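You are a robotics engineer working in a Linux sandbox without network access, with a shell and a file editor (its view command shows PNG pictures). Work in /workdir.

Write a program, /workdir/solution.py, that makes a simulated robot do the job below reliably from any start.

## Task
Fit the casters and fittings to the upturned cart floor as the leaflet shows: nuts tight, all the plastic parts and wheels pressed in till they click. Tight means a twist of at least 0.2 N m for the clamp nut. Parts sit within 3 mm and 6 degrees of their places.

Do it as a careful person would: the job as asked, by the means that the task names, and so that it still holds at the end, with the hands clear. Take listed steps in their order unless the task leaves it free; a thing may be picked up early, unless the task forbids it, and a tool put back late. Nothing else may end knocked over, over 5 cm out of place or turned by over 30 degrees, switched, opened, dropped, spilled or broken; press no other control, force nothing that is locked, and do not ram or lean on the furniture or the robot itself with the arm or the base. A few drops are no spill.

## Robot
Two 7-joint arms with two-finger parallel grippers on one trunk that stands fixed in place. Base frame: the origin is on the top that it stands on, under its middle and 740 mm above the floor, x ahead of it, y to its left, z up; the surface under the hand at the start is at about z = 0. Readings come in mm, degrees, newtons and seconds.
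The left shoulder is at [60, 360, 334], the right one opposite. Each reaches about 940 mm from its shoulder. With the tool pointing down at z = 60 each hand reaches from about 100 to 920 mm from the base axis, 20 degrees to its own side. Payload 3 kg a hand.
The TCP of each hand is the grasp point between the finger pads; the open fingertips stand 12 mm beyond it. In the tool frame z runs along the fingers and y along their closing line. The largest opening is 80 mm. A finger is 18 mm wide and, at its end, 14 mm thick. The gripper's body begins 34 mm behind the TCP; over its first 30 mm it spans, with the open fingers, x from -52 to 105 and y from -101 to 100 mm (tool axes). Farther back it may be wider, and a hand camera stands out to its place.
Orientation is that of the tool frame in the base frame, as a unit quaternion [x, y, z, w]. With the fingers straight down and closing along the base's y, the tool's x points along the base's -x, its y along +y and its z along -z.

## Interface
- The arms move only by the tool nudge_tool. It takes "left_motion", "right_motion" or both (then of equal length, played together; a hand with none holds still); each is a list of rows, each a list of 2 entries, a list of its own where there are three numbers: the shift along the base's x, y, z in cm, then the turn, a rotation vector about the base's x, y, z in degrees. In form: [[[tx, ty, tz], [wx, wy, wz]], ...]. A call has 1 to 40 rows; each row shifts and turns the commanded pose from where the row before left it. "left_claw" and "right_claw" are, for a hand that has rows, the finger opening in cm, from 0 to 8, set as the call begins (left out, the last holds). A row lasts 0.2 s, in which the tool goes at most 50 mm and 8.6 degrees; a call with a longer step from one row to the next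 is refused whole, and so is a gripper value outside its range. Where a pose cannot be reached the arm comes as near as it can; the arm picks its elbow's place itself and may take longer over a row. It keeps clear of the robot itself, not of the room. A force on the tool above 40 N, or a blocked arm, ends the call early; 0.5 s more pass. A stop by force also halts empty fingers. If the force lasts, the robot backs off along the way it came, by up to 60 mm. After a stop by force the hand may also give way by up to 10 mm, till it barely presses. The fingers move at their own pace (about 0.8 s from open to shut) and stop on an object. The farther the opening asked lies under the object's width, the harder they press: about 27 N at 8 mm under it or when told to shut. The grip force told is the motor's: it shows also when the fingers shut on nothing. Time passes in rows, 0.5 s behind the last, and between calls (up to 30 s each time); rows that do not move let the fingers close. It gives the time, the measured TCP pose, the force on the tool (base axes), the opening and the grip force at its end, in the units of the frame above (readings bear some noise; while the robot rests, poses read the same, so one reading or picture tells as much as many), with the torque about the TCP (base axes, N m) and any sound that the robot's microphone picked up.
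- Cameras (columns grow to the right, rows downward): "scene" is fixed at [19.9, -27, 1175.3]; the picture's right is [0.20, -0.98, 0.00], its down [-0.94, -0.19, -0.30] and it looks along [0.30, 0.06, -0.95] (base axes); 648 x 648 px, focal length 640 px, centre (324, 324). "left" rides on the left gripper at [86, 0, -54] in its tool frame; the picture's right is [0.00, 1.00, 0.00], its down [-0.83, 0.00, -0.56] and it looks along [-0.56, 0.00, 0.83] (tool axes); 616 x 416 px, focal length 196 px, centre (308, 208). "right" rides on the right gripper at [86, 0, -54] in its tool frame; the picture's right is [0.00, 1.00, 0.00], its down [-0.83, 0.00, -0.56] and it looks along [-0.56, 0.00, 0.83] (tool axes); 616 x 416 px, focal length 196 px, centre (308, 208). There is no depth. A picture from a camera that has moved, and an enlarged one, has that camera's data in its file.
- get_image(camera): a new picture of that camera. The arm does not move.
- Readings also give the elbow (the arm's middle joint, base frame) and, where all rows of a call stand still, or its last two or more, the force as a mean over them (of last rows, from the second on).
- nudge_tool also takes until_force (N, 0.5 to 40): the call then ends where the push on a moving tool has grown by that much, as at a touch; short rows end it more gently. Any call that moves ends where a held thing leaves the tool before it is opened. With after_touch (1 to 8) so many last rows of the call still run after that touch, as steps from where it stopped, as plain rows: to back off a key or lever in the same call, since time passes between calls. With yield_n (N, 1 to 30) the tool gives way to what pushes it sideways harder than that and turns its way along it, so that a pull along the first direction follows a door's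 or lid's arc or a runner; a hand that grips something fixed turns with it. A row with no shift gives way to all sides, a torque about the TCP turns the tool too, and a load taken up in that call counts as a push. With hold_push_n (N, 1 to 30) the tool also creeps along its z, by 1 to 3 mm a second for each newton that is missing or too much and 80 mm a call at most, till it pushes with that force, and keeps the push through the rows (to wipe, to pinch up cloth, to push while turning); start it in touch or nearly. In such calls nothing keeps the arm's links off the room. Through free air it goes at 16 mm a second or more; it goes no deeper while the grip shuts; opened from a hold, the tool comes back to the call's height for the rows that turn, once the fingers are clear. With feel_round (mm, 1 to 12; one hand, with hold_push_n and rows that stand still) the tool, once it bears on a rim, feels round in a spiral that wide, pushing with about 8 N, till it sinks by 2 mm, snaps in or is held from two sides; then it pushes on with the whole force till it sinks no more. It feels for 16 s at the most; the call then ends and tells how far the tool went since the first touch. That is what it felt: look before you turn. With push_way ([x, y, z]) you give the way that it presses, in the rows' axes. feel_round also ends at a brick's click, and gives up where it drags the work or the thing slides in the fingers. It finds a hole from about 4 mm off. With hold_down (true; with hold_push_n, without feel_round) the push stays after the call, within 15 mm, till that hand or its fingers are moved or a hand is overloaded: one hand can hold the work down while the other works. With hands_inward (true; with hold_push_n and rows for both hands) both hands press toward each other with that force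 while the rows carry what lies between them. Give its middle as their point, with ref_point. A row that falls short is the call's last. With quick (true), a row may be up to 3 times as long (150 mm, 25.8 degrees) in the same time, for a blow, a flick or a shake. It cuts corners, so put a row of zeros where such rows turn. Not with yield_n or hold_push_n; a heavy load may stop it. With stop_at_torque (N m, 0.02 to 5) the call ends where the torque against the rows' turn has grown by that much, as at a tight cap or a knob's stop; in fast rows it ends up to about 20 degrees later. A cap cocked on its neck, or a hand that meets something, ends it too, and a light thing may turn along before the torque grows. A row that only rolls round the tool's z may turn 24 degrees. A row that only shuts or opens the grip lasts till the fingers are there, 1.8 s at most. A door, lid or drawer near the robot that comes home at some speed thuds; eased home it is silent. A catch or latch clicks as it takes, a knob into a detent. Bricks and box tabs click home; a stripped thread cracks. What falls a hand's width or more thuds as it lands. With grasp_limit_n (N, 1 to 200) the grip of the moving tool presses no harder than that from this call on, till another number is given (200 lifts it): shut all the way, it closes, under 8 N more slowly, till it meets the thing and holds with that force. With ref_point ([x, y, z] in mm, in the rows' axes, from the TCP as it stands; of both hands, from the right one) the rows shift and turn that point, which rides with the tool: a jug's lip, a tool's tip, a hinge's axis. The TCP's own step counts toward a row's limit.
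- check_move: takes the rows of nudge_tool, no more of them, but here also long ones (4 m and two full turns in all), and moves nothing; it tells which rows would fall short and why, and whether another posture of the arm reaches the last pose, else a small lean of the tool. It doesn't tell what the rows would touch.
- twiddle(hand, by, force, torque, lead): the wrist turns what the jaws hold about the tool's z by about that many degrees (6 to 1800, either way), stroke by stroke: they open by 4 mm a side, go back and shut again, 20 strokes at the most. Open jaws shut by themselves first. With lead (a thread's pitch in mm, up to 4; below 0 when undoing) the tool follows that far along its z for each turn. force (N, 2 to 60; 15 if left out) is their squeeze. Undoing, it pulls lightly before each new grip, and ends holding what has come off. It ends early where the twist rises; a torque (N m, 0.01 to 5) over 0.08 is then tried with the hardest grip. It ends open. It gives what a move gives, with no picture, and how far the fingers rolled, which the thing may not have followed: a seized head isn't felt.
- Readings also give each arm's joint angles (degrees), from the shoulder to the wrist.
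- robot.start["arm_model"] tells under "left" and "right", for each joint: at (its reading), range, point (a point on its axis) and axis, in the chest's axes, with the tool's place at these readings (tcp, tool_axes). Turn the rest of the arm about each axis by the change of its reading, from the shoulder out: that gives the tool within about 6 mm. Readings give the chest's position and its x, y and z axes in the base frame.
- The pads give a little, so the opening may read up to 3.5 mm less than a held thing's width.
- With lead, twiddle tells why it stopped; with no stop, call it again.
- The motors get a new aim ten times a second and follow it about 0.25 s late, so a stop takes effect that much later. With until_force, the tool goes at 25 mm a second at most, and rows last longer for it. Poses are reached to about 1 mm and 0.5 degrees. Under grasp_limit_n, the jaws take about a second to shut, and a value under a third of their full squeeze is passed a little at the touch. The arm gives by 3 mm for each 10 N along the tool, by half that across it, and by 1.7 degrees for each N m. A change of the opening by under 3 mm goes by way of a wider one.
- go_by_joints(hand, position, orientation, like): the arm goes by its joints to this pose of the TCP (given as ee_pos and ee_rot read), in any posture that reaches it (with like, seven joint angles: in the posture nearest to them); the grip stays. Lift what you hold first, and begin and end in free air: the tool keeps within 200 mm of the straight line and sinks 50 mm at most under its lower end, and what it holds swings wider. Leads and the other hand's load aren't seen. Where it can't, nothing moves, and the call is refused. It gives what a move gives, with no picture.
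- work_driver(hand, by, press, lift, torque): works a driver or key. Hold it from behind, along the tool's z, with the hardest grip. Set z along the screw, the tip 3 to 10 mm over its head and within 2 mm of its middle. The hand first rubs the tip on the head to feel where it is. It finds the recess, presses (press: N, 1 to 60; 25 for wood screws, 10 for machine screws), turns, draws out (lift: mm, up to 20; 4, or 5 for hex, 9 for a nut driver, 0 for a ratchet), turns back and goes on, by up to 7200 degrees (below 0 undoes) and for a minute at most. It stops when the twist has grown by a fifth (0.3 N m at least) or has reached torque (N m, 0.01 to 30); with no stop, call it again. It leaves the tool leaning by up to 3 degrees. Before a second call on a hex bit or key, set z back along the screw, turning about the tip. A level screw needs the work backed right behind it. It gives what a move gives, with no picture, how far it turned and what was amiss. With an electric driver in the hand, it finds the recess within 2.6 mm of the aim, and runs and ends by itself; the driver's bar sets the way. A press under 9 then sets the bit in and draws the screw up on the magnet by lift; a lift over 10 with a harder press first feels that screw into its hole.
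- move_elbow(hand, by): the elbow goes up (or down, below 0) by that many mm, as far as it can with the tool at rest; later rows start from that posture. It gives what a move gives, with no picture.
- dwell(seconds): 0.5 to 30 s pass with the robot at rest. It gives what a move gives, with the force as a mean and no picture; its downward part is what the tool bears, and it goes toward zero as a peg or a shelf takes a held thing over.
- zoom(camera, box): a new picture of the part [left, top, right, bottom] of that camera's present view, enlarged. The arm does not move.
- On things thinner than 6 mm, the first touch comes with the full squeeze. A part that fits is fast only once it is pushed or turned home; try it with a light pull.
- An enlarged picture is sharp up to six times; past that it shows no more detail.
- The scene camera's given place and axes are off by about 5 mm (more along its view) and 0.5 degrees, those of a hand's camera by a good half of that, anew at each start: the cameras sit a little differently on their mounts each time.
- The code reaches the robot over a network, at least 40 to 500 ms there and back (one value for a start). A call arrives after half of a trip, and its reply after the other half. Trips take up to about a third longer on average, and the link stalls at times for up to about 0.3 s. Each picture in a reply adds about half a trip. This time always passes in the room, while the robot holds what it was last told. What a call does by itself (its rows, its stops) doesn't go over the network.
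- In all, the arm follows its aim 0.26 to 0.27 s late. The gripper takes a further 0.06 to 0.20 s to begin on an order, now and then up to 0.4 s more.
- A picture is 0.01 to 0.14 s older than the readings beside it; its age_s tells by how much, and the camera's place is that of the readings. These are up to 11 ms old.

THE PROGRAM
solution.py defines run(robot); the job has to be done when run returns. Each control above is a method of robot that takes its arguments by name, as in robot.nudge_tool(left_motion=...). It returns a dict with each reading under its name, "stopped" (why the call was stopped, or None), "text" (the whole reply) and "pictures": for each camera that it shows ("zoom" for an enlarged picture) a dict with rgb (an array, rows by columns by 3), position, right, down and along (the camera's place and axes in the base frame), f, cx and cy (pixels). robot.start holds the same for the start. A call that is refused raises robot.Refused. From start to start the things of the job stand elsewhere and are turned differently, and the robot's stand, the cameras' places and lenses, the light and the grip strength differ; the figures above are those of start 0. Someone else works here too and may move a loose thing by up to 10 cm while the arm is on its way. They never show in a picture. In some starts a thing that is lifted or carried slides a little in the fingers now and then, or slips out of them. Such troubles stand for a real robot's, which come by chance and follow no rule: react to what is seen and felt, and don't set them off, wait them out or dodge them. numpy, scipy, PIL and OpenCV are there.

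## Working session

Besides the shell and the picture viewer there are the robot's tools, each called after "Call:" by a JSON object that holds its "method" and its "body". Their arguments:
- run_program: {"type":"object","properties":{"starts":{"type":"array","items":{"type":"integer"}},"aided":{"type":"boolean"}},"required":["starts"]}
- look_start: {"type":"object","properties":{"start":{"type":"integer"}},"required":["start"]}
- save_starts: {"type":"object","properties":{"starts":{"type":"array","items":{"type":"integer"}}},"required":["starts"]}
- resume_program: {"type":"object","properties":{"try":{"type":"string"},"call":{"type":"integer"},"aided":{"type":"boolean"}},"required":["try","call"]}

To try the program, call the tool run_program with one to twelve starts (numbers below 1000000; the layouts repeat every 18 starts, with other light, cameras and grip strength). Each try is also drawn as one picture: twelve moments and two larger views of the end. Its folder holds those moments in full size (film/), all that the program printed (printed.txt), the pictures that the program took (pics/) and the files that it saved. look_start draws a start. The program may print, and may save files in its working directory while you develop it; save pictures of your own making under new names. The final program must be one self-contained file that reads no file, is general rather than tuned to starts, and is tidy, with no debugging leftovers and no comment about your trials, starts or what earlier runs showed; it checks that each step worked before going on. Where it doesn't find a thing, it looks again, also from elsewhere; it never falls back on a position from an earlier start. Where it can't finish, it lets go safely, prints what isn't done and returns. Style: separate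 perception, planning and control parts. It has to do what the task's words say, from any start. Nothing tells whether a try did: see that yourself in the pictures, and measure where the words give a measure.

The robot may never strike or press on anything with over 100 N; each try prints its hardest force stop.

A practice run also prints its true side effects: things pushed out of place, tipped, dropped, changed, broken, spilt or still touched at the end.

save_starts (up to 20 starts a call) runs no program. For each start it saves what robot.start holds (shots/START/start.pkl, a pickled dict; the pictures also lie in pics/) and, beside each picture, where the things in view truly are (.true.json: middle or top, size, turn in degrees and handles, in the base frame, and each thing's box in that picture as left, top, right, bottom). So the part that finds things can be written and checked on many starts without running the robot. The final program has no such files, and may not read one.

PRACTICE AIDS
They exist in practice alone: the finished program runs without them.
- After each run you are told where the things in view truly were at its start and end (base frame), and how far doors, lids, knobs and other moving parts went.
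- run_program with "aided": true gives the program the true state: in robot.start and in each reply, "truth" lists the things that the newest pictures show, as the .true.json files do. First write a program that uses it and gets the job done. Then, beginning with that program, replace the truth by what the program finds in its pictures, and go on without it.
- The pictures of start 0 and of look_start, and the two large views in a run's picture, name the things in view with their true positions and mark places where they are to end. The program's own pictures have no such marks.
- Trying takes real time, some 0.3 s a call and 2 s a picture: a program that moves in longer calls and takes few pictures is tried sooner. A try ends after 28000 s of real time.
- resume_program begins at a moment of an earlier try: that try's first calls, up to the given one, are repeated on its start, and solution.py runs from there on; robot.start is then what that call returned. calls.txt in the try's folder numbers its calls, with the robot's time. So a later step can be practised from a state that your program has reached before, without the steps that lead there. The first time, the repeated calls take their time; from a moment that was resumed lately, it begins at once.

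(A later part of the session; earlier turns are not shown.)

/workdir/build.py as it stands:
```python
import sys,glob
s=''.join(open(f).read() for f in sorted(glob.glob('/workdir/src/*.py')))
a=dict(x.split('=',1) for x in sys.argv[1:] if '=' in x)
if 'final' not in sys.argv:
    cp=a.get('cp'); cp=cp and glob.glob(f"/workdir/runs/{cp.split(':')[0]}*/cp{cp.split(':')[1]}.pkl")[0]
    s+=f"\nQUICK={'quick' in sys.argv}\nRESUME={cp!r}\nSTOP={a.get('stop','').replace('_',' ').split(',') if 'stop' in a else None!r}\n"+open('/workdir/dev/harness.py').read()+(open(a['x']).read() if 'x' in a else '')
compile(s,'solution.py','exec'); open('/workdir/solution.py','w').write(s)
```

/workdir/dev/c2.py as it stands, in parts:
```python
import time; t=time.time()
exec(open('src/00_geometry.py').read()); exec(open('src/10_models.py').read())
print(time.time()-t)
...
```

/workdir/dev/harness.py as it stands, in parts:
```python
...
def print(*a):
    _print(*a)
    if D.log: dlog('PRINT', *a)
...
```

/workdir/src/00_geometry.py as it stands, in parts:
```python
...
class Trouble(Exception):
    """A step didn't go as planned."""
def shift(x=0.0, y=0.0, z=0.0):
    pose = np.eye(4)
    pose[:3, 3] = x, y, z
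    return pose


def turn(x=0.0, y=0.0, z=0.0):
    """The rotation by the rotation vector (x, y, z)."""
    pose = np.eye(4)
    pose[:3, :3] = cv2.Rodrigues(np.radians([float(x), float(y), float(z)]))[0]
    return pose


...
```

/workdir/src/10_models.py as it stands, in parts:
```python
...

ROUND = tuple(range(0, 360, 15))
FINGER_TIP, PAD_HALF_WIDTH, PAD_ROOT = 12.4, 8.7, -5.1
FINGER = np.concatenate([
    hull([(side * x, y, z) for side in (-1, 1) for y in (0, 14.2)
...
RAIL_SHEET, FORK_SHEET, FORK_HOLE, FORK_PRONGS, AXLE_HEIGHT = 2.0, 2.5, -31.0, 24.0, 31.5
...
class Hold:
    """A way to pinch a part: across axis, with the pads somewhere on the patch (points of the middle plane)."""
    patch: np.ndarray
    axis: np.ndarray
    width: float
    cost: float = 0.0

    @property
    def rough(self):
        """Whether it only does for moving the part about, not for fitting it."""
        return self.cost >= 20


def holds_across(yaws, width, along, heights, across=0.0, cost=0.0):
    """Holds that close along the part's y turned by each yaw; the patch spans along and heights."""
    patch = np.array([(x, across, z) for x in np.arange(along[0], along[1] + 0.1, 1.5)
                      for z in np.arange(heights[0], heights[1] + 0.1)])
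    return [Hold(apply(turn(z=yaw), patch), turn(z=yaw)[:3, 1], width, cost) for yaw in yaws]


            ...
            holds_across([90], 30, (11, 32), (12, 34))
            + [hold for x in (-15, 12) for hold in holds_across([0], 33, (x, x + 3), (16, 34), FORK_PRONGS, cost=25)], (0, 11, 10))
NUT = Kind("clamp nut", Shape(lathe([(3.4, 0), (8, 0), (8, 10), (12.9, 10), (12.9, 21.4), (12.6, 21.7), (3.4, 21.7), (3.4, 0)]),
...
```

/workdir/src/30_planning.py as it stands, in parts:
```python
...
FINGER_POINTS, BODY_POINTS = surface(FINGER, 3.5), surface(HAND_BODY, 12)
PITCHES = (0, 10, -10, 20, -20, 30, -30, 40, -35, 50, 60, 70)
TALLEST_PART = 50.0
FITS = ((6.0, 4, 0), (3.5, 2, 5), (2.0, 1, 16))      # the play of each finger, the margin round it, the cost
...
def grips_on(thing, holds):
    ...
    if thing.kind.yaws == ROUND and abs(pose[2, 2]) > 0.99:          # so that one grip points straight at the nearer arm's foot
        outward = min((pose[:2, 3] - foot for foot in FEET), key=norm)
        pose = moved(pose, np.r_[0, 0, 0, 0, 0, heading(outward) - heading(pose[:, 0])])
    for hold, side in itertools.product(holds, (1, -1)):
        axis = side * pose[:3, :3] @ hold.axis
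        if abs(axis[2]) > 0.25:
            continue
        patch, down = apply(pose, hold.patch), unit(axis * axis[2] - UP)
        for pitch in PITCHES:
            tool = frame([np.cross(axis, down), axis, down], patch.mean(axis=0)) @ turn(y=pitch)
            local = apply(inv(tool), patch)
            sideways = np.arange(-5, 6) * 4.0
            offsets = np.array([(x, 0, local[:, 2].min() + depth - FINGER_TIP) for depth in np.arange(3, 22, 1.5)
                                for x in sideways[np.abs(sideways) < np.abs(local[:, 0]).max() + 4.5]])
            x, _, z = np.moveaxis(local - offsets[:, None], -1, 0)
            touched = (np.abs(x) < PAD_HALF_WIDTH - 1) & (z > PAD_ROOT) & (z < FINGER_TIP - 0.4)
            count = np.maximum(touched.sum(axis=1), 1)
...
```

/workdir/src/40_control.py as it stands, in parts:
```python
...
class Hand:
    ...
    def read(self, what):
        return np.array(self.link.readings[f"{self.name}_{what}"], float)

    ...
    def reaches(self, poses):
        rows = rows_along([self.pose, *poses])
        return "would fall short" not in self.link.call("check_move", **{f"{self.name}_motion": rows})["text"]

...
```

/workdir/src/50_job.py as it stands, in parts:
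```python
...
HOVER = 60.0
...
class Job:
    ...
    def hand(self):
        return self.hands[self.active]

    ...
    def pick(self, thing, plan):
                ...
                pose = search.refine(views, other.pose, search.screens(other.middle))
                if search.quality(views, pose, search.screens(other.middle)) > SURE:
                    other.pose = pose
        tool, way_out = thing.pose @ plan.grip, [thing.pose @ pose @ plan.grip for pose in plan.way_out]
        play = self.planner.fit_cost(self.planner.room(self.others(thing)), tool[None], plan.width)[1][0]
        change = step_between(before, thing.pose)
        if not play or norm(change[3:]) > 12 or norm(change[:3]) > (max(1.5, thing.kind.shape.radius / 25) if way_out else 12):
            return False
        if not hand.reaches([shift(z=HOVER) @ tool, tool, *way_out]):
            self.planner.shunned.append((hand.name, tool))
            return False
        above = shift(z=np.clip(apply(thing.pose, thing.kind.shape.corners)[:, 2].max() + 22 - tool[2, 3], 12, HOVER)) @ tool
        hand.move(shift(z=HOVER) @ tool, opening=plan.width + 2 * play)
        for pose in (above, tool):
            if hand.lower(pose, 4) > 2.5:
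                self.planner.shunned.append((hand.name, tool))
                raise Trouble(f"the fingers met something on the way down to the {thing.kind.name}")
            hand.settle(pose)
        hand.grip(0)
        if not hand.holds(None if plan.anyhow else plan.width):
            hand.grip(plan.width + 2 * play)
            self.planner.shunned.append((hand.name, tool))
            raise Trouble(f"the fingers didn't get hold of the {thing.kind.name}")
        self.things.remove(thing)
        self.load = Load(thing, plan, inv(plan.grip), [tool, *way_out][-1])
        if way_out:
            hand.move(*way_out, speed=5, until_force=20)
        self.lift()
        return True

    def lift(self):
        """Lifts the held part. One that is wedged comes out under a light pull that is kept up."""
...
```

Call:
{"method": "run_program", "body": {"starts": [1,5,3]}}

```text
start 1: the program ran to its end; ended at 260 s after 128 calls; force stops 0; side effects: none; picture: runs/040_start1/film.png
truly, at the start (base frame, mm): axle rail middle [421.0, 393.0, 7.0], turned -79.0 degrees; axle rail middle [522.0, 443.0, 7.0], turned 95.0 degrees; caster fork middle [203.0, 244.0, 20.0], turned 3.0 degrees; caster fork middle [206.0, 99.0, 20.0], turned 73.0 degrees; caster fork middle [291.0, 435.0, 20.0], turned 175.0 degrees; caster fork middle [262.0, 574.0, 20.0], turned 21.0 degrees; canister ring middle [493.0, -142.0, 14.0], turned -93.0 degrees; door catch middle [657.0, -186.0, 13.0], turned 144.0 degrees; door catch middle [572.0, -348.0, 13.0], turned 162.0 degrees; pivot bush middle [503.0, -365.0, 12.0], turned 35.0 degrees; pivot bush middle [168.0, -347.0, 12.0], turned -2.0 degrees; clamp nut middle [210.0, -197.0, 11.0], turned 47.0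 degrees; clamp nut middle [288.0, -101.0, 11.0], turned 165.0 degrees; clamp nut middle [479.0, -435.0, 11.0], turned 98.0 degrees; small wheel middle [274.0, -395.0, 25.0], turned -145.0 degrees; small wheel middle [138.0, -160.0, 25.0], turned -6.0 degrees
truly, at the end (base frame, mm): axle rail middle [421.0, 393.0, 7.0], turned -79.0 degrees; axle rail middle [522.0, 443.0, 7.0], turned 95.0 degrees; caster fork middle [203.0, 244.0, 20.0], turned 3.0 degrees; caster fork middle [206.0, 99.0, 20.0], turned 73.0 degrees; caster fork middle [291.0, 435.0, 20.0], turned 175.0 degrees; caster fork middle [262.0, 574.0, 20.0], turned 21.0 degrees; canister ring middle [493.0, -142.0, 14.0], turned -93.0 degrees; door catch middle [657.0, -186.0, 13.0], turned 144.0 degrees; door catch middle [572.0, -348.0, 13.0], turned 162.0 degrees; pivot bush middle [503.0, -365.0, 12.0], turned 35.0 degrees; pivot bush middle [611.0, -263.0, 12.0], turned 103.0 degrees; clamp nut middle [210.0, -197.0, 11.0], turned 47.0 degrees; clamp nut middle [288.0, -101.0, 11.0], turned 165.0 degrees; clamp nut middle [479.0, -435.0, 11.0], turned 98.0 degrees; clamp nut middle [126.0, 22.0, 11.0], turned -119.0 degrees; small wheel middle [274.0, -395.0, 25.0], turned -145.0 degrees
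nearest pivot bush@[ 167.1 -347.3   11.9]L0 108
can fit pivot bush@[ 610.7 -262.9   11.9]L0 <right c23 w18 p6.0,6.0 o0 to(307.4,216.6,43.3 y-35.1 p10.0)>
fitted 0 calls 128 sim 260 real 529 cpu 320 rss 366

start 5: the program ran to its end; ended at 170 s after 97 calls; force stops 0; side effects: none; picture: runs/040_start5/film.png
truly, at the start (base frame, mm): axle rail middle [399.0, 354.0, 7.0], turned -92.0 degrees; axle rail middle [461.0, 358.0, 7.0], turned -90.0 degrees; caster fork middle [304.0, 218.0, 20.0], turned -38.0 degrees; caster fork middle [268.0, 346.0, 20.0], turned -164.0 degrees; caster fork middle [567.0, 372.0, 20.0], turned 49.0 degrees; caster fork middle [305.0, 462.0, 20.0], turned -99.0 degrees; canister ring middle [462.0, -171.0, 14.0], turned -36.0 degrees; door catch middle [245.0, -350.0, 13.0], turned -83.0 degrees; door catch middle [363.0, -467.0, 13.0], turned 53.0 degrees; pivot bush middle [400.0, -411.0, 12.0], turned 102.0 degrees; pivot bush middle [328.0, -109.0, 12.0], turned -24.0 degrees; clamp nut middle [164.0, 71.0, 11.0], turned 126.0 degrees; clamp nut middle [455.0, -448.0, 11.0], turned -113.0 degrees; clamp nut middle [177.0, -129.0, 11.0], turned -46.0 degrees; small wheel middle [240.0, 36.0, 25.0], turned 8.0 degrees; small wheel middle [140.0, -43.0, 25.0], turned 163.0 degrees
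truly, at the end (base frame, mm): axle rail middle [399.0, 354.0, 7.0], turned -92.0 degrees; axle rail middle [461.0, 358.0, 7.0], turned -90.0 degrees; caster fork middle [304.0, 218.0, 20.0], turned -38.0 degrees; caster fork middle [268.0, 346.0, 20.0], turned -164.0 degrees; caster fork middle [567.0, 372.0, 20.0], turned 49.0 degrees; caster fork middle [305.0, 462.0, 20.0], turned -99.0 degrees; canister ring middle [462.0, -171.0, 14.0], turned -36.0 degrees; door catch middle [245.0, -350.0, 13.0], turned -83.0 degrees; door catch middle [363.0, -467.0, 13.0], turned 53.0 degrees; pivot bush middle [400.0, -411.0, 12.0], turned 102.0 degrees; pivot bush middle [328.0, -109.0, 12.0], turned -24.0 degrees; clamp nut middle [164.0, 71.0, 11.0], turned 126.0 degrees; clamp nut middle [455.0, -448.0, 11.0], turned -113.0 degrees; clamp nut middle [541.0, -465.0, 11.0], turned -138.0 degrees; clamp nut middle [177.0, -129.0, 11.0], turned -46.0 degrees; small wheel middle [240.0, 36.0, 25.0], turned 8.0 degrees
nearest clamp nut@[ 152.1 -431.2   10.8]L0 116
can fit clamp nut@[ 540.9 -464.3   10.8]L0 <right c1 w26 p6.0,6.0 o0 to(502.4,100.7,47.9 y-42.6 p0.0)>
fitted 0 calls 97 sim 169 real 233 cpu 67 rss 380

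start 3: the program ran to its end; ended at 774 s after 308 calls; force stops 0; side effects: none; picture: runs/040_start3/film.png
truly, at the start (base frame, mm): axle rail middle [400.0, 418.0, 7.0], turned -91.0 degrees; axle rail middle [272.0, 623.0, 7.0], turned -168.0 degrees; caster fork middle [182.0, 366.0, 20.0], turned 168.0 degrees; caster fork middle [231.0, 241.0, 20.0], turned -65.0 degrees; caster fork middle [256.0, 367.0, 20.0], turned -20.0 degrees; caster fork middle [521.0, 453.0, 20.0], turned 57.0 degrees; canister ring middle [433.0, -113.0, 14.0], turned -68.0 degrees; door catch middle [571.0, -198.0, 13.0], turned 2.0 degrees; door catch middle [656.0, -196.0, 13.0], turned -114.0 degrees; pivot bush middle [510.0, -254.0, 20.0], turned 78.0 degrees; pivot bush middle [189.0, -209.0, 9.0], turned 58.0 degrees; clamp nut middle [72.0, -63.0, 11.0], turned -176.0 degrees; clamp nut middle [219.0, 22.0, 11.0], turned 180.0 degrees; clamp nut middle [197.0, -150.0, 11.0], turned -11.0 degrees; clamp nut middle [313.0, -355.0, 11.0], turned 109.0 degrees; small wheel middle [241.0, 107.0, 25.0], turned -39.0 degrees
truly, at the end (base frame, mm): axle rail middle [400.0, 418.0, 7.0], turned -91.0 degrees; axle rail middle [272.0, 623.0, 7.0], turned -168.0 degrees; caster fork middle [182.0, 366.0, 20.0], turned 168.0 degrees; caster fork middle [524.0, 345.0, 20.0], turned 154.0 degrees; caster fork middle [256.0, 367.0, 20.0], turned -20.0 degrees; caster fork middle [521.0, 453.0, 20.0], turned 57.0 degrees; canister ring middle [433.0, -113.0, 14.0], turned -68.0 degrees; door catch middle [571.0, -198.0, 13.0], turned 2.0 degrees; door catch middle [656.0, -196.0, 13.0], turned -114.0 degrees; pivot bush middle [510.0, -254.0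, 20.0], turned 78.0 degrees; pivot bush middle [189.0, -209.0, 9.0], turned 58.0 degrees; clamp nut middle [72.0, -63.0, 11.0], turned -176.0 degrees; clamp nut middle [219.0, 22.0, 11.0], turned 180.0 degrees; clamp nut middle [197.0, -150.0, 11.0], turned -11.0 degrees; clamp nut middle [313.0, -355.0, 11.0], turned 109.0 degrees; small wheel middle [241.0, 107.0, 25.0], turned -39.0 degrees
nearest caster fork@[181.7 366.3  19.9]L0 122
0 0 0 200 grip [-13.5  24.   29.9] w 30.9 0.2 F [ 0.2 -0.5  4.4] view 107
50 0 0 200 grip [18.  24.  28.8] w 31.8 0.0 F [-1.   1.   3.4] view 130
50 0 0 8 grip [18.  24.  28.8] w 32.3 0.0 F [0.1 0.1 1.8] view 157
50 0 1 200 grip [17.4 24.  38.7] w 28.6 0.0 F [ 1.  -0.1  5. ] view 186
50 1 0 200 grip [-11.3  24.   26.8] w 32.7 29.3 F [-0.3 -1.1  0.2] view 220
50 1 1 200 grip [-8.4 24.  39.7] w 12.2 12.2 F [1.3 1.  4.4] view 246
30 0 0 200 none
60 0 0 200 grip [10.3 24.  37. ] w 28.5 28.5 F [-0.6 -0.9 -0.4] view 271
60 1 0 200 grip [-11.4  24.   30.8] w 31.3 31.3 F [-0.5 -0.8 -0.2] view 295
fitted 0 calls 308 sim 774 real 697 cpu 138 rss 413
```

```bash
cd /workdir; stat -c '%w %y %n' runs/037_start*/calls.txt | cut -c12-19,47-55,72-; for r in runs/037_start*; do tail -1 $r/printed.txt; done; python - <<'E'
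p='src/10_models.py'; s=open(p).read()
s=s.replace('''    cost: float = 0.0

    @property
    def rough''','''    cost: float = 0.0
    pitches: tuple = PITCHES

    @property
    def rough''')
s=s.replace('''ROUND = tuple(range(0, 360, 15))
''','''ROUND = tuple(range(0, 360, 15))
PITCHES = (0, 10, -10, 20, -20, 30, -30, 40, -35, 50, 60, 70)
''')
s=s.replace("def holds_across(yaws, width, along, heights, across=0.0, cost=0.0):","def holds_across(yaws, width, along, heights, across=0.0, **more):")
s=s.replace("turn(z=yaw)[:3, 1], width, cost) for yaw in yaws]","turn(z=yaw)[:3, 1], width, **more) for yaw in yaws]")
s=s.replace('''            + [hold for x in (-15, 12) for hold in holds_across([0], 33, (x, x + 3), (16, 34), FORK_PRONGS, cost=25)], (0, 11, 10))''',
'''            + [hold for x in (-15, 12)               # a prong tapers, and gets squeezed out of fingers that come from above
               for hold in holds_across([0], 31, (x, x + 3), (16, 34), FORK_PRONGS, cost=25, pitches=(60, 70))], (0, 11, 10))''')
open(p,'w').write(s)
p='src/30_planning.py'; s=open(p).read()
s=s.replace("PITCHES = (0, 10, -10, 20, -20, 30, -30, 40, -35, 50, 60, 70)\n","")
s=s.replace("for pitch in PITCHES:","for pitch in hold.pitches:")
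open(p,'w').write(s)
p='src/50_job.py'; s=open(p).read()
s=s.replace('''        if not hand.reaches([shift(z=HOVER) @ tool, tool, *way_out]):
            self.planner.shunned.append((hand.name, tool))
            return False
''','''        self.planner.shunned.append((hand.name, tool))       # until it has worked
        if not hand.reaches([shift(z=HOVER) @ tool, tool, *way_out]):
            return False
''')
s=s.replace('''                self.planner.shunned.append((hand.name, tool))
                raise Trouble(f"the fingers met''','''                raise Trouble(f"the fingers met''')
s=s.replace('''            self.planner.shunned.append((hand.name, tool))
            raise Trouble(f"the fingers didn't get''','''            raise Trouble(f"the fingers didn't get''')
s=s.replace('''        self.lift()
        return True''','''        self.lift()
        self.planner.shunned.pop()
        return True''')
open(p,'w').write(s)
E
./S 040_start1; ./L 040_start1 95 116 | cut -c1-170
cd dev; export OMP_NUM_THREADS=1 OPENBLAS_NUM_THREADS=1; (timeout 560 python plan.py 3 6 > p1.txt 2>&1 &  timeout 560 python plan.py 8 > p2.txt 2>&1; wait); cat p1.txt p2.txt
```

```text
04:51:11 00:00:00 runs/037_start1/calls.txt
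05:25:12 00:00:00 runs/037_start3/calls.txt
05:11:21 00:00:00 runs/037_start5/calls.txt
05:04:45 00:00:00 runs/037_start6/calls.txt
04:47:20 00:00:00 runs/037_start8/calls.txt
05:07:50 00:00:00 runs/037_start9/calls.txt
fitted 4 calls 269 sim 466 real 819 cpu 335 rss 427
fitted 19 calls 1268 sim 3375 real 2792 cpu 343 rss 381
fitted 14 calls 768 sim 1672 real 2002 cpu 580 rss 400
fitted 18 calls 836 sim 1898 real 1596 cpu 164 rss 361
fitted 1 calls 172 sim 456 real 581 cpu 243 rss 355
fitted 19 calls 955 sim 2054 real 1785 cpu 172 rss 516
[49 t77] > survey .
[49 t77] = find_parts rail 2 [[0.69,rail@[421 393 6]L0],[0.68,rail@[522 443 6]L0]]
[49 t77] = find_parts ring 1 [[0.80,ring@[ 492. -141 14. ]L0]]
[49 t77] = find_parts fork 4 [[0.72,fork@[261 574 19]L0],[0.66,fork@[289 434 19]L0],[0.65,fork@[201 243 19]L0],[0.62,fork@[205 98 19.
[49 t77] = find_parts wheel 4 [[0.70,wheel@[194 3 24]L0],[0.65,wheel@[ 175 -270 24]L0],[0.64,wheel@[ 137 -160 24]L0],[0.63,wheel@[ 273 -395 24]L0],[0.09,wheel@[210 
[49 t77] = find_parts nut 4 [[0.71,nut@[ 287 -101 10]L0],[0.67,nut@[ 478 -434 10]L0],[0.57,nut@[125 21 10]L0],[0.56,nut@[ 209 -197 10]L0
[49 t77] = find_parts catch 2 [[0.51,catch@[ 571 -347 12]L0],[0.50,catch@[ 657. -184 12]L0]]
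[49 t77] = find_parts bush 2 [[0.77,bush@[ 501 -364 11]L0],[0.74,bush@[ 167 -347 11]L0],[0.12,bush@[ 778 -444. 9. ]L2]]
[49 t77] > set_aside wheel@[ 175 -270 24]L0,<right c31 w21 p6.0,6 o0
[53 t113] > set_aside wheel@[ 175 -270 24]L0,<left c41 w21 p6.0,6 o0
[89 t194] = find_parts wheel 1 [[0.72,wheel@[ 374. -155 24]L0]]
[89 t194] > set_aside bush@[ 167 -347 11]L0,<left c46 w18 p6.0,6 o0
[128 t260] = find_parts bush 1 [[0.87,bush@[ 610 -262 11]L0],[0.08,bush@[ 771 -264. 9. ]L2]]
[95 t216] l 1 [0. 0. 0.] (178.3,-345.8,87.1 y-173.5 p-34.8) F [0.8, -0.4, -0.2] M [-0.01, -0.02, -0.03] w 80.0 
[96 t216] = near pivot bush q0.62 pivot bush@[ 168.3 -346.5 11.9]L0 was [ 167.1 -347.3 11.9]
[98 t218] l 1 [ 1.42 0.62 -0.67] {claw: 3.0} (179.2,-344.9,86.7 y-173.2 p-35.2) F [-0.3, 0.1, -0.1] M [0.01, 0.01, 0.02] w 30.0 
[99 t220] l 9 [ 0.52 -0.28 -40.9 ] {uf: 4} (179.9,-346.0,46.1 y-173.3 p-34.8) F [-0.4, 0.8, -0.6] M [0.0, -0.02, 0.01] w 30.0 
[100 t221] l 2 [0. 1. 0.] (181.1,-344.6,45.7 y-173.3 p-34.8) F [-0.4, -0.3, 1.1] M [0.02, 0.02, -0.01] w 30.0 
[101 t222] l 2 [-1. -1. 0.] (179.8,-346.0,46.1 y-173.3 p-34.8) F [-0.2, -0.5, 0.5] M [0.02, -0.03, -0.02] w 30.0 
[102 t223] l 2 [0. 1. 0.] (179.0,-345.2,45.9 y-173.3 p-34.8) F [-1.1, -0.4, -0.8] M [0.02, -0.01, 0.0] w 30.0 
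[103 t224] l 2 [1. 0. 0.] (180.5,-344.8,46.0 y-173.3 p-34.8) F [0.2, 0.0, 0.1] M [0.03, -0.02, -0.02] w 30.0 
[104 t225] l 2 [-1. 0. 0.] (179.6,-344.4,46.1 y-173.3 p-34.8) F [-0.7, -0.4, 0.1] M [0.0, 0.0, 0.02] w 30.0 
[105 t226] l 2 [ 0. -1. 0.] (178.9,-345.2,46.0 y-173.3 p-34.8) F [0.1, 1.2, 0.4] M [0.01, 0.02, 0.02] w 30.0 
[106 t227] l 2 [1. 0. 0.] (179.8,-345.9,45.9 y-173.3 p-34.8) F [-0.2, 0.4, -0.4] M [-0.01, 0.01, 0.01] w 30.0 
[107 t229] l 4 [ -0.08 0.72 -19.47] {uf: 4} (180.2,-344.8,25.5 y-173.4 p-35.2) F [0.7, -0.2, 1.3] M [0.01, 0.01, 0.02] w 30.0 
[108 t230] l 1 [0. 0. 0.] {claw: 0.0} (180.2,-344.8,26.6 y-173.4 p-35.1) F [-0.4, 0.1, -0.7] M [-0.03, 0.02, 0.01] w 16.0 
[109 t232] l 5 [ 0. 0. 30.] {uf: 9} (180.7,-344.5,56.1 y-173.4 p-35.1) F [-1.0, 0.1, 0.2] M [-0.01, -0.01, 0.01] w 16.0 
[111 t233] l 1 [ 0. 0. 28.9] (180.9,-344.1,84.1 y-173.4 p-35.1) F [-0.1, 0.6, 0.5] M [-0.01, 0.03, 0.02] w 16.0 
[112 t239] l 24 [424.86 90.77 0.9 ] (605.2,-253.8,86.1 y-68.2 p-34.9) F [0.7, 0.0, 0.4] M [-0.03, 0.02, -0.03] w 16.0 
[113 t240] l 1 [ 0.56 0.47 -43.67] (606.4,-253.2,43.1 y-68.2 p-35.0) F [-0.4, 0.4, 0.7] M [0.0, 0.0, -0.03] w 16.0 
[114 t241] l 1 [0. 0. 0.] (606.3,-253.1,42.8 y-68.2 p-34.9) F [-0.8, 0.0, 0.8] M [-0.01, -0.02, 0.01] w 16.0 
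[115 t241] = in_hand pivot bush q0.78 [-0.87 0.05 0.44 -0.02 0.45 0.02]
[116 t243] l 7 [ -1. 0. -10.] (604.7,-254.0,31.9 y-68.2 p-34.9) F [-0.7, 0.1, -0.5] M [0.0, -0.03, 0.01] w 16.0 
3 [set catch@656,-198 r1 L0 0>0 w16] [set bush@188,-212 l40 L2 30>0 w24] [set bush@462,-138 l3 L2 0>0 w18] [set bush@462,-136 l33 L2 -30>60 w18 p4] [set fork@182,362 r70 L0 60>60 w31] [fit wheel@200,-352 r44 L0 50>50 w50] 161s
6 [set catch@374,-118 r4 L0 0>0 w16] 71s
8 [set catch@281,-295 l29 L2 -0>-0 w38] [set catch@448,-231 r27 L2 -35>55 w38] [set fork@130,225 l69 L0 60>60 w31] 84s
```

```bash
cd /workdir; python build.py
```

```text
(no output)
```

Call:
{"method": "run_program", "body": {"starts": [20,22,25,28,29,30]}}

```text
start 20: the program ran to its end; ended at 1995 s after 783 calls; force stops 0; side effects: none; picture: runs/041_start20/film.png
truly, at the start (base frame, mm): axle rail middle [391.0, 520.0, 7.0], turned -90.0 degrees; axle rail middle [547.0, 497.0, 7.0], turned -109.0 degrees; caster fork middle [195.0, 193.0, 20.0], turned -102.0 degrees; caster fork middle [311.0, 266.0, 20.0], turned -75.0 degrees; caster fork middle [435.0, 293.0, 20.0], turned -44.0 degrees; caster fork middle [240.0, 428.0, 20.0], turned 106.0 degrees; canister ring middle [483.0, -98.0, 14.0], turned -91.0 degrees; door catch middle [370.0, -125.0, 13.0], turned -8.0 degrees; pivot bush middle [453.0, -183.0, 12.0], turned 11.0 degrees; clamp nut middle [158.0, -5.0, 11.0], turned 60.0 degrees; clamp nut middle [221.0, 131.0, 11.0], turned -58.0 degrees; clamp nut middle [359.0, -294.0, 11.0], turned 88.0 degrees; clamp nut middle [567.0, -212.0, 11.0], turned -2.0 degrees; small wheel middle [141.0, -150.0, 25.0], turned 10.0 degrees; small wheel middle [216.0, 50.0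, 25.0], turned -85.0 degrees; small wheel middle [353.0, -205.0, 25.0], turned -103.0 degrees
truly, at the end (base frame, mm): axle rail middle [502.0, 97.0, 24.0], turned -90.0 degrees; axle rail middle [352.0, 97.0, 24.0], turned 90.0 degrees; caster fork middle [502.0, 11.0, 39.0], turned 180.0 degrees; caster fork middle [352.0, 181.0, 39.0], turned 0.0 degrees; caster fork middle [502.0, 183.0, 39.0], turned 0.0 degrees; caster fork middle [353.0, 11.0, 39.0], turned -180.0 degrees; canister ring middle [427.0, 96.0, 23.0], turned -31.0 degrees; door catch middle [309.0, 132.0, 20.0], turned -90.0 degrees; door catch middle [309.0, 60.0, 20.0], turned 90.0 degrees; pivot bush middle [309.0, 216.0, 19.0], turned -48.0 degrees; pivot bush middle [309.0, -24.0, 19.0], turned -83.0 degrees; clamp nut middle [352.0, 151.0, 33.0], turned 30.0 degrees; clamp nut middle [352.0, 41.0, 33.0], turned 10.0 degrees; clamp nut middle [502.0, 41.0, 33.0], turned -177.0 degrees; clamp nut middle [502.0, 151.0, 33.0], turned 167.0 degrees; small wheel middle [352.0, 205.0, 51.0], turned 0.0 degrees
Trying again: the right hand didn't get there: it fell short.
Trying again: the fingers met something on the way down to the wheel.
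All parts are fitted.
fitted 19 calls 783 sim 1995 real 2271 cpu 171 rss 380

start 22: the program ran to its end; ended at 1886 s after 813 calls; force stops 0; side effects: none; picture: runs/041_start22/film.png
truly, at the start (base frame, mm): axle rail middle [387.0, 274.0, 7.0], turned 89.0 degrees; axle rail middle [479.0, 232.0, 7.0], turned -99.0 degrees; caster fork middle [195.0, -116.0, 20.0], turned 179.0 degrees; caster fork middle [218.0, 43.0, 20.0], turned 134.0 degrees; caster fork middle [269.0, 357.0, 20.0], turned -132.0 degrees; caster fork middle [173.0, 183.0, 20.0], turned -164.0 degrees; canister ring middle [419.0, -304.0, 14.0], turned -167.0 degrees; door catch middle [351.0, -394.0, 13.0], turned -169.0 degrees; pivot bush middle [189.0, -367.0, 12.0], turned 5.0 degrees; pivot bush middle [514.0, -286.0, 12.0], turned 3.0 degrees; clamp nut middle [437.0, -125.0, 11.0], turned -156.0 degrees; clamp nut middle [375.0, -612.0, 11.0], turned 6.0 degrees; clamp nut middle [202.0, -272.0, 11.0], turned -24.0 degrees; small wheel middle [222.0, -204.0, 25.0], turned -61.0 degrees; small wheel middle [336.0, -474.0, 25.0], turned 142.0 degrees; small wheel middle [500.0, -624.0, 25.0], turned 108.0 degrees
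truly, at the end (base frame, mm): axle rail middle [352.0, -104.0, 24.0], turned -90.0 degrees; axle rail middle [502.0, -104.0, 24.0], turned -90.0 degrees; caster fork middle [501.0, -190.0, 39.0], turned -180.0 degrees; caster fork middle [502.0, -18.0, 39.0], turned 0.0 degrees; caster fork middle [352.0, -19.0, 39.0], turned 0.0 degrees; caster fork middle [352.0, -190.0, 39.0], turned -180.0 degrees; canister ring middle [427.0, -104.0, 23.0], turned 149.0 degrees; door catch middle [309.0, -140.0, 20.0], turned 90.0 degrees; door catch middle [309.0, -68.0, 20.0], turned 90.0 degrees; pivot bush middle [309.0, -224.0, 19.0], turned -27.0 degrees; pivot bush middle [309.0, 16.0, 19.0], turned -41.0 degrees; clamp nut middle [502.0, -49.0, 33.0], turned -87.0 degrees; clamp nut middle [502.0, -159.0, 33.0], turned -115.0 degrees; clamp nut middle [352.0, -49.0, 33.0], turned -60.0 degrees; clamp nut middle [352.0, -159.0, 33.0], turned 43.0 degrees; small wheel middle [353.0, 5.0, 51.0], turned -180.0 degrees
All parts are fitted.
fitted 19 calls 813 sim 1886 real 2108 cpu 139 rss 378

start 25: the program ran to its end; ended at 1929 s after 703 calls; force stops 0; side effects: none; picture: runs/041_start25/film.png
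truly, at the start (base frame, mm): axle rail middle [373.0, 426.0, 7.0], turned -88.0 degrees; axle rail middle [493.0, 380.0, 7.0], turned -83.0 degrees; caster fork middle [210.0, 188.0, 20.0], turned -163.0 degrees; caster fork middle [259.0, 345.0, 20.0], turned -156.0 degrees; caster fork middle [256.0, 446.0, 20.0], turned -92.0 degrees; caster fork middle [275.0, 584.0, 20.0], turned 108.0 degrees; canister ring middle [446.0, -140.0, 14.0], turned -100.0 degrees; door catch middle [594.0, -375.0, 13.0], turned 115.0 degrees; door catch middle [584.0, -179.0, 13.0], turned -118.0 degrees; pivot bush middle [544.0, -123.0, 12.0], turned 163.0 degrees; pivot bush middle [312.0, -237.0, 12.0], turned -99.0 degrees; clamp nut middle [173.0, -253.0, 11.0], turned 105.0 degrees; clamp nut middle [178.0, -185.0, 11.0], turned -4.0 degrees; clamp nut middle [345.0, -111.0, 11.0], turned -20.0 degrees; clamp nut middle [442.0, -346.0, 11.0], turned -74.0 degrees; small wheel middle [374.0, -301.0, 25.0], turned -141.0 degrees
truly, at the end (base frame, mm): axle rail middle [352.0, 96.0, 24.0], turned 90.0 degrees; axle rail middle [503.0, 97.0, 24.0], turned -90.0 degrees; caster fork middle [502.0, 9.0, 39.0], turned -180.0 degrees; caster fork middle [352.0, 11.0, 39.0], turned 180.0 degrees; caster fork middle [353.0, 182.0, 39.0], turned 0.0 degrees; caster fork middle [503.0, 183.0, 39.0], turned 0.0 degrees; canister ring middle [427.0, 96.0, 23.0], turned -113.0 degrees; door catch middle [309.0, 132.0, 20.0], turned -90.0 degrees; door catch middle [309.0, 60.0, 20.0], turned -90.0 degrees; pivot bush middle [309.0, 216.0, 19.0], turned -78.0 degrees; pivot bush middle [309.0, -24.0, 19.0], turned -83.0 degrees; clamp nut middle [352.0, 41.0, 33.0], turned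 85.0 degrees; clamp nut middle [352.0, 151.0, 33.0], turned -128.0 degrees; clamp nut middle [502.0, 151.0, 33.0], turned 135.0 degrees; clamp nut middle [502.0, 41.0, 33.0], turned -81.0 degrees; small wheel middle [353.0, 206.0, 51.0], turned -180.0 degrees
Trying again: the axle rail is not where it was.
All parts are fitted.
fitted 19 calls 703 sim 1929 real 2139 cpu 172 rss 367

start 28: the program ran to its end; ended at 2189 s after 963 calls; force stops 0; side effects: none; picture: runs/041_start28/film.png
truly, at the start (base frame, mm): axle rail middle [415.0, 411.0, 7.0], turned -90.0 degrees; axle rail middle [519.0, 472.0, 7.0], turned -97.0 degrees; caster fork middle [267.0, 90.0, 20.0], turned 37.0 degrees; caster fork middle [285.0, 358.0, 20.0], turned -121.0 degrees; caster fork middle [310.0, 462.0, 20.0], turned 3.0 degrees; caster fork middle [307.0, 572.0, 20.0], turned -92.0 degrees; canister ring middle [436.0, -107.0, 14.0], turned -169.0 degrees; door catch middle [185.0, 5.0, 13.0], turned 170.0 degrees; door catch middle [669.0, -226.0, 13.0], turned 71.0 degrees; pivot bush middle [466.0, -336.0, 12.0], turned 147.0 degrees; pivot bush middle [561.0, -51.0, 12.0], turned -11.0 degrees; clamp nut middle [597.0, -177.0, 11.0], turned -68.0 degrees; clamp nut middle [333.0, -317.0, 11.0], turned 37.0 degrees; clamp nut middle [115.0, -226.0, 11.0], turned -36.0 degrees; clamp nut middle [350.0, -216.0, 11.0], turned -10.0 degrees; small wheel middle [192.0, -166.0, 25.0], turned -138.0 degrees
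truly, at the end (base frame, mm): axle rail middle [352.0, 96.0, 24.0], turned 90.0 degrees; axle rail middle [502.0, 97.0, 24.0], turned -90.0 degrees; caster fork middle [502.0, 10.0, 39.0], turned -180.0 degrees; caster fork middle [352.0, 181.0, 39.0], turned 0.0 degrees; caster fork middle [352.0, 10.0, 39.0], turned 180.0 degrees; caster fork middle [501.0, 181.0, 39.0], turned 0.0 degrees; canister ring middle [427.0, 96.0, 23.0], turned 172.0 degrees; door catch middle [309.0, 132.0, 20.0], turned 90.0 degrees; door catch middle [309.0, 60.0, 20.0], turned -90.0 degrees; pivot bush middle [309.0, 216.0, 19.0], turned -167.0 degrees; pivot bush middle [309.0, -24.0, 19.0], turned -46.0 degrees; clamp nut middle [502.0, 151.0, 33.0], turned 64.0 degrees; clamp nut middle [352.0, 151.0, 33.0], turned -53.0 degrees; clamp nut middle [352.0, 41.0, 33.0], turned -106.0 degrees; clamp nut middle [502.0, 41.0, 33.0], turned -77.0 degrees; small wheel middle [352.0, -14.0, 51.0], turned 0.0 degrees
Trying again: the door catch is not where it was.
Trying again: the right hand didn't get there: stopped in row 10 (right hand): the held thing left the tool.
All parts are fitted.
fitted 19 calls 963 sim 2189 real 2399 cpu 199 rss 393

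start 29: the program ran to its end; ended at 2141 s after 879 calls; force stops 0; side effects: none; picture: runs/041_start29/film.png
truly, at the start (base frame, mm): axle rail middle [340.0, 411.0, 7.0], turned 4.0 degrees; axle rail middle [444.0, 183.0, 7.0], turned -101.0 degrees; caster fork middle [180.0, 260.0, 20.0], turned -39.0 degrees; caster fork middle [183.0, 82.0, 20.0], turned -174.0 degrees; caster fork middle [319.0, 114.0, 20.0], turned -109.0 degrees; caster fork middle [314.0, 289.0, 20.0], turned -153.0 degrees; canister ring middle [404.0, -307.0, 14.0], turned 148.0 degrees; door catch middle [279.0, -269.0, 13.0], turned -146.0 degrees; door catch middle [577.0, -526.0, 13.0], turned -58.0 degrees; pivot bush middle [286.0, -595.0, 12.0], turned -59.0 degrees; clamp nut middle [346.0, -463.0, 11.0], turned 30.0 degrees; clamp nut middle [215.0, -565.0, 11.0], turned -150.0 degrees; clamp nut middle [404.0, -588.0, 11.0], turned 77.0 degrees; clamp nut middle [702.0, -399.0, 11.0], turned -75.0 degrees; small wheel middle [209.0, -86.0, 25.0], turned 60.0 degrees; small wheel middle [169.0, -156.0, 25.0], turned 0.0 degrees
truly, at the end (base frame, mm): axle rail middle [352.0, -105.0, 24.0], turned 90.0 degrees; axle rail middle [502.0, -105.0, 24.0], turned 90.0 degrees; caster fork middle [352.0, -190.0, 39.0], turned 180.0 degrees; caster fork middle [503.0, -190.0, 39.0], turned -180.0 degrees; caster fork middle [502.0, -19.0, 39.0], turned 0.0 degrees; caster fork middle [351.0, -19.0, 39.0], turned 0.0 degrees; canister ring middle [427.0, -104.0, 23.0], turned 101.0 degrees; door catch middle [309.0, -140.0, 20.0], turned -90.0 degrees; door catch middle [309.0, -68.0, 20.0], turned -90.0 degrees; pivot bush middle [309.0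, -224.0, 19.0], turned -178.0 degrees; pivot bush middle [309.0, 16.0, 19.0], turned 44.0 degrees; clamp nut middle [502.0, -159.0, 33.0], turned 74.0 degrees; clamp nut middle [352.0, -159.0, 33.0], turned -111.0 degrees; clamp nut middle [502.0, -49.0, 33.0], turned -140.0 degrees; clamp nut middle [352.0, -49.0, 33.0], turned 6.0 degrees; small wheel middle [503.0, -214.0, 51.0], turned 180.0 degrees
Trying again: the fingers met something on the way down to the axle rail.
All parts are fitted.
fitted 19 calls 879 sim 2141 real 2441 cpu 161 rss 385

start 30: the program ran to its end; ended at 2288 s after 970 calls; force stops 0; side effects: none; picture: runs/041_start30/film.png
truly, at the start (base frame, mm): axle rail middle [346.0, 272.0, 7.0], turned 70.0 degrees; axle rail middle [462.0, 146.0, 7.0], turned -90.0 degrees; caster fork middle [550.0, 222.0, 20.0], turned 31.0 degrees; caster fork middle [234.0, 73.0, 20.0], turned 153.0 degrees; canister ring middle [444.0, -319.0, 14.0], turned -160.0 degrees; door catch middle [585.0, -366.0, 13.0], turned -133.0 degrees; door catch middle [598.0, -450.0, 13.0], turned 0.0 degrees; pivot bush middle [345.0, -333.0, 12.0], turned -12.0 degrees; pivot bush middle [187.0, -347.0, 12.0], turned 110.0 degrees; clamp nut middle [194.0, -168.0, 11.0], turned -113.0 degrees; clamp nut middle [539.0, -315.0, 11.0], turned 1.0 degrees; clamp nut middle [361.0, -599.0, 11.0], turned -38.0 degrees; clamp nut middle [193.0, -248.0, 11.0], turned -140.0 degrees; small wheel middle [306.0, -265.0, 25.0], turned -114.0 degrees; small wheel middle [213.0, -80.0, 25.0], turned -122.0 degrees; small wheel middle [539.0, -622.0, 25.0], turned -49.0 degrees
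truly, at the end (base frame, mm): axle rail middle [352.0, -104.0, 24.0], turned -90.0 degrees; axle rail middle [502.0, -103.0, 24.0], turned -90.0 degrees; caster fork middle [502.0, -189.0, 39.0], turned -180.0 degrees; caster fork middle [353.0, -18.0, 39.0], turned 0.0 degrees; caster fork middle [353.0, -190.0, 39.0], turned 180.0 degrees; caster fork middle [502.0, -19.0, 39.0], turned 0.0 degrees; canister ring middle [427.0, -104.0, 23.0], turned 120.0 degrees; door catch middle [309.0, -140.0, 20.0], turned -90.0 degrees; door catch middle [309.0, -68.0, 20.0], turned -90.0 degrees; pivot bush middle [309.0, 16.0, 19.0], turned 34.0 degrees; pivot bush middle [309.0, -224.0, 19.0], turned 125.0 degrees; clamp nut middle [352.0, -49.0, 33.0], turned 122.0 degrees; clamp nut middle [502.0, -49.0, 33.0], turned -73.0 degrees; clamp nut middle [502.0, -159.0, 33.0], turned -28.0 degrees; clamp nut middle [352.0, -159.0, 33.0], turned -168.0 degrees; small wheel middle [352.0, 6.0, 51.0], turned 180.0 degrees
Trying again: the ring is not where it was.
Trying again: the caster fork has slid too far in the fingers.
Trying again: the right hand didn't get there: stopped in row 8 (right hand): the held thing left the tool.
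All parts are fitted.
fitted 19 calls 970 sim 2288 real 2591 cpu 206 rss 389
```

```bash
cd /workdir; cat > dev/audit.py <<'E'
import re,glob,sys
for r in sorted(glob.glob(f'/workdir/runs/{sys.argv[1]}*')):
    seat=None; out={}; fmax=0
    for l in open(r+'/log.txt'):
        if m:=re.search(r'\] CP (.*?) \[(.*)\]',l): seat=(m[1].split()[-1],m[2]); out.setdefault(seat,dict(h=[],M=0,tw=0))
        if seat is None: continue
        if m:=re.search(r"'heard': '(.*?)'",l): out[seat]['h'].append(m[1])
        if seat[0]=='nut' and (m:=re.search(r"nudge . 5 .* M \[.*?, .*?, (.*?)\]",l)): out[seat]['M']=max(out[seat]['M'],float(m[1]))
        out[seat]['tw']+='twidd' in l
        if m:=re.search(r" F \[(.*?)\]",l): fmax=max(fmax,sum(float(x)**2 for x in m[1].split(','))**.5)
    print(r[-11:],f'F{fmax:.0f}',' '.join(k[0][:2]+':'+(f"{v['M']:.2f}/{v['tw']}" if k[0]=='nut' else '')+'+'.join(x[:12] for x in v['h']) for k,v in out.items()))
E
python dev/audit.py 041; python - <<'E'
import cv2,numpy as np,glob
ims=[cv2.imread(f) for f in sorted(glob.glob('/workdir/runs/041*/film.png'))]; print(ims[0].shape)
E
```

```text
041_start20 F6 ri:snap ca:snap ca:snap bu:snap bu:snap ra: ra: fo: fo: fo: fo: nu:0.29/6 nu:0.29/6 nu:0.32/4 nu:0.30/4 wh:snap wh:snap wh:snap wh:snap
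041_start22 F6 ri:snap ca:snap ca:snap bu:snap bu:snap ra: ra: fo: fo: fo: fo: nu:0.41/4 nu:0.30/4 nu:0.33/4 nu:0.33/4 wh:snap wh:snap wh:snap wh:snap
041_start25 F6 ri:snap ca:snap ca:snap bu:snap bu:snap ra: ra: fo: fo: fo: fo: nu:0.42/4 nu:0.35/4 nu:0.30/4 nu:0.39/4 wh:snap wh:snap wh:snap wh:snap
041_start28 F18 ri:snap ca:snap ca:snap bu:snap bu:snap ra: ra: fo: fo: fo: fo: nu:0.34/5 nu:0.35/4 nu:0.33/4 nu:0.38/4 wh:snap wh:snap wh:snap wh:snap
041_start29 F6 ri:snap ca:snap ca:snap bu:snap bu:snap ra: ra: fo: fo: fo: fo: nu:0.28/6 nu:0.32/4 nu:0.36/4 nu:0.33/5 wh:snap wh:snap wh:snap wh:snap
041_start30 F6 ri:snap ca:snap ca:snap bu:snap bu:snap ra: ra: fo: fo: fo: fo: nu:0.30/4 nu:0.25/6 nu:0.36/4 nu:0.33/5 wh:thud+snap wh:snap wh:snap wh:snap
(1000, 1280, 3)
```

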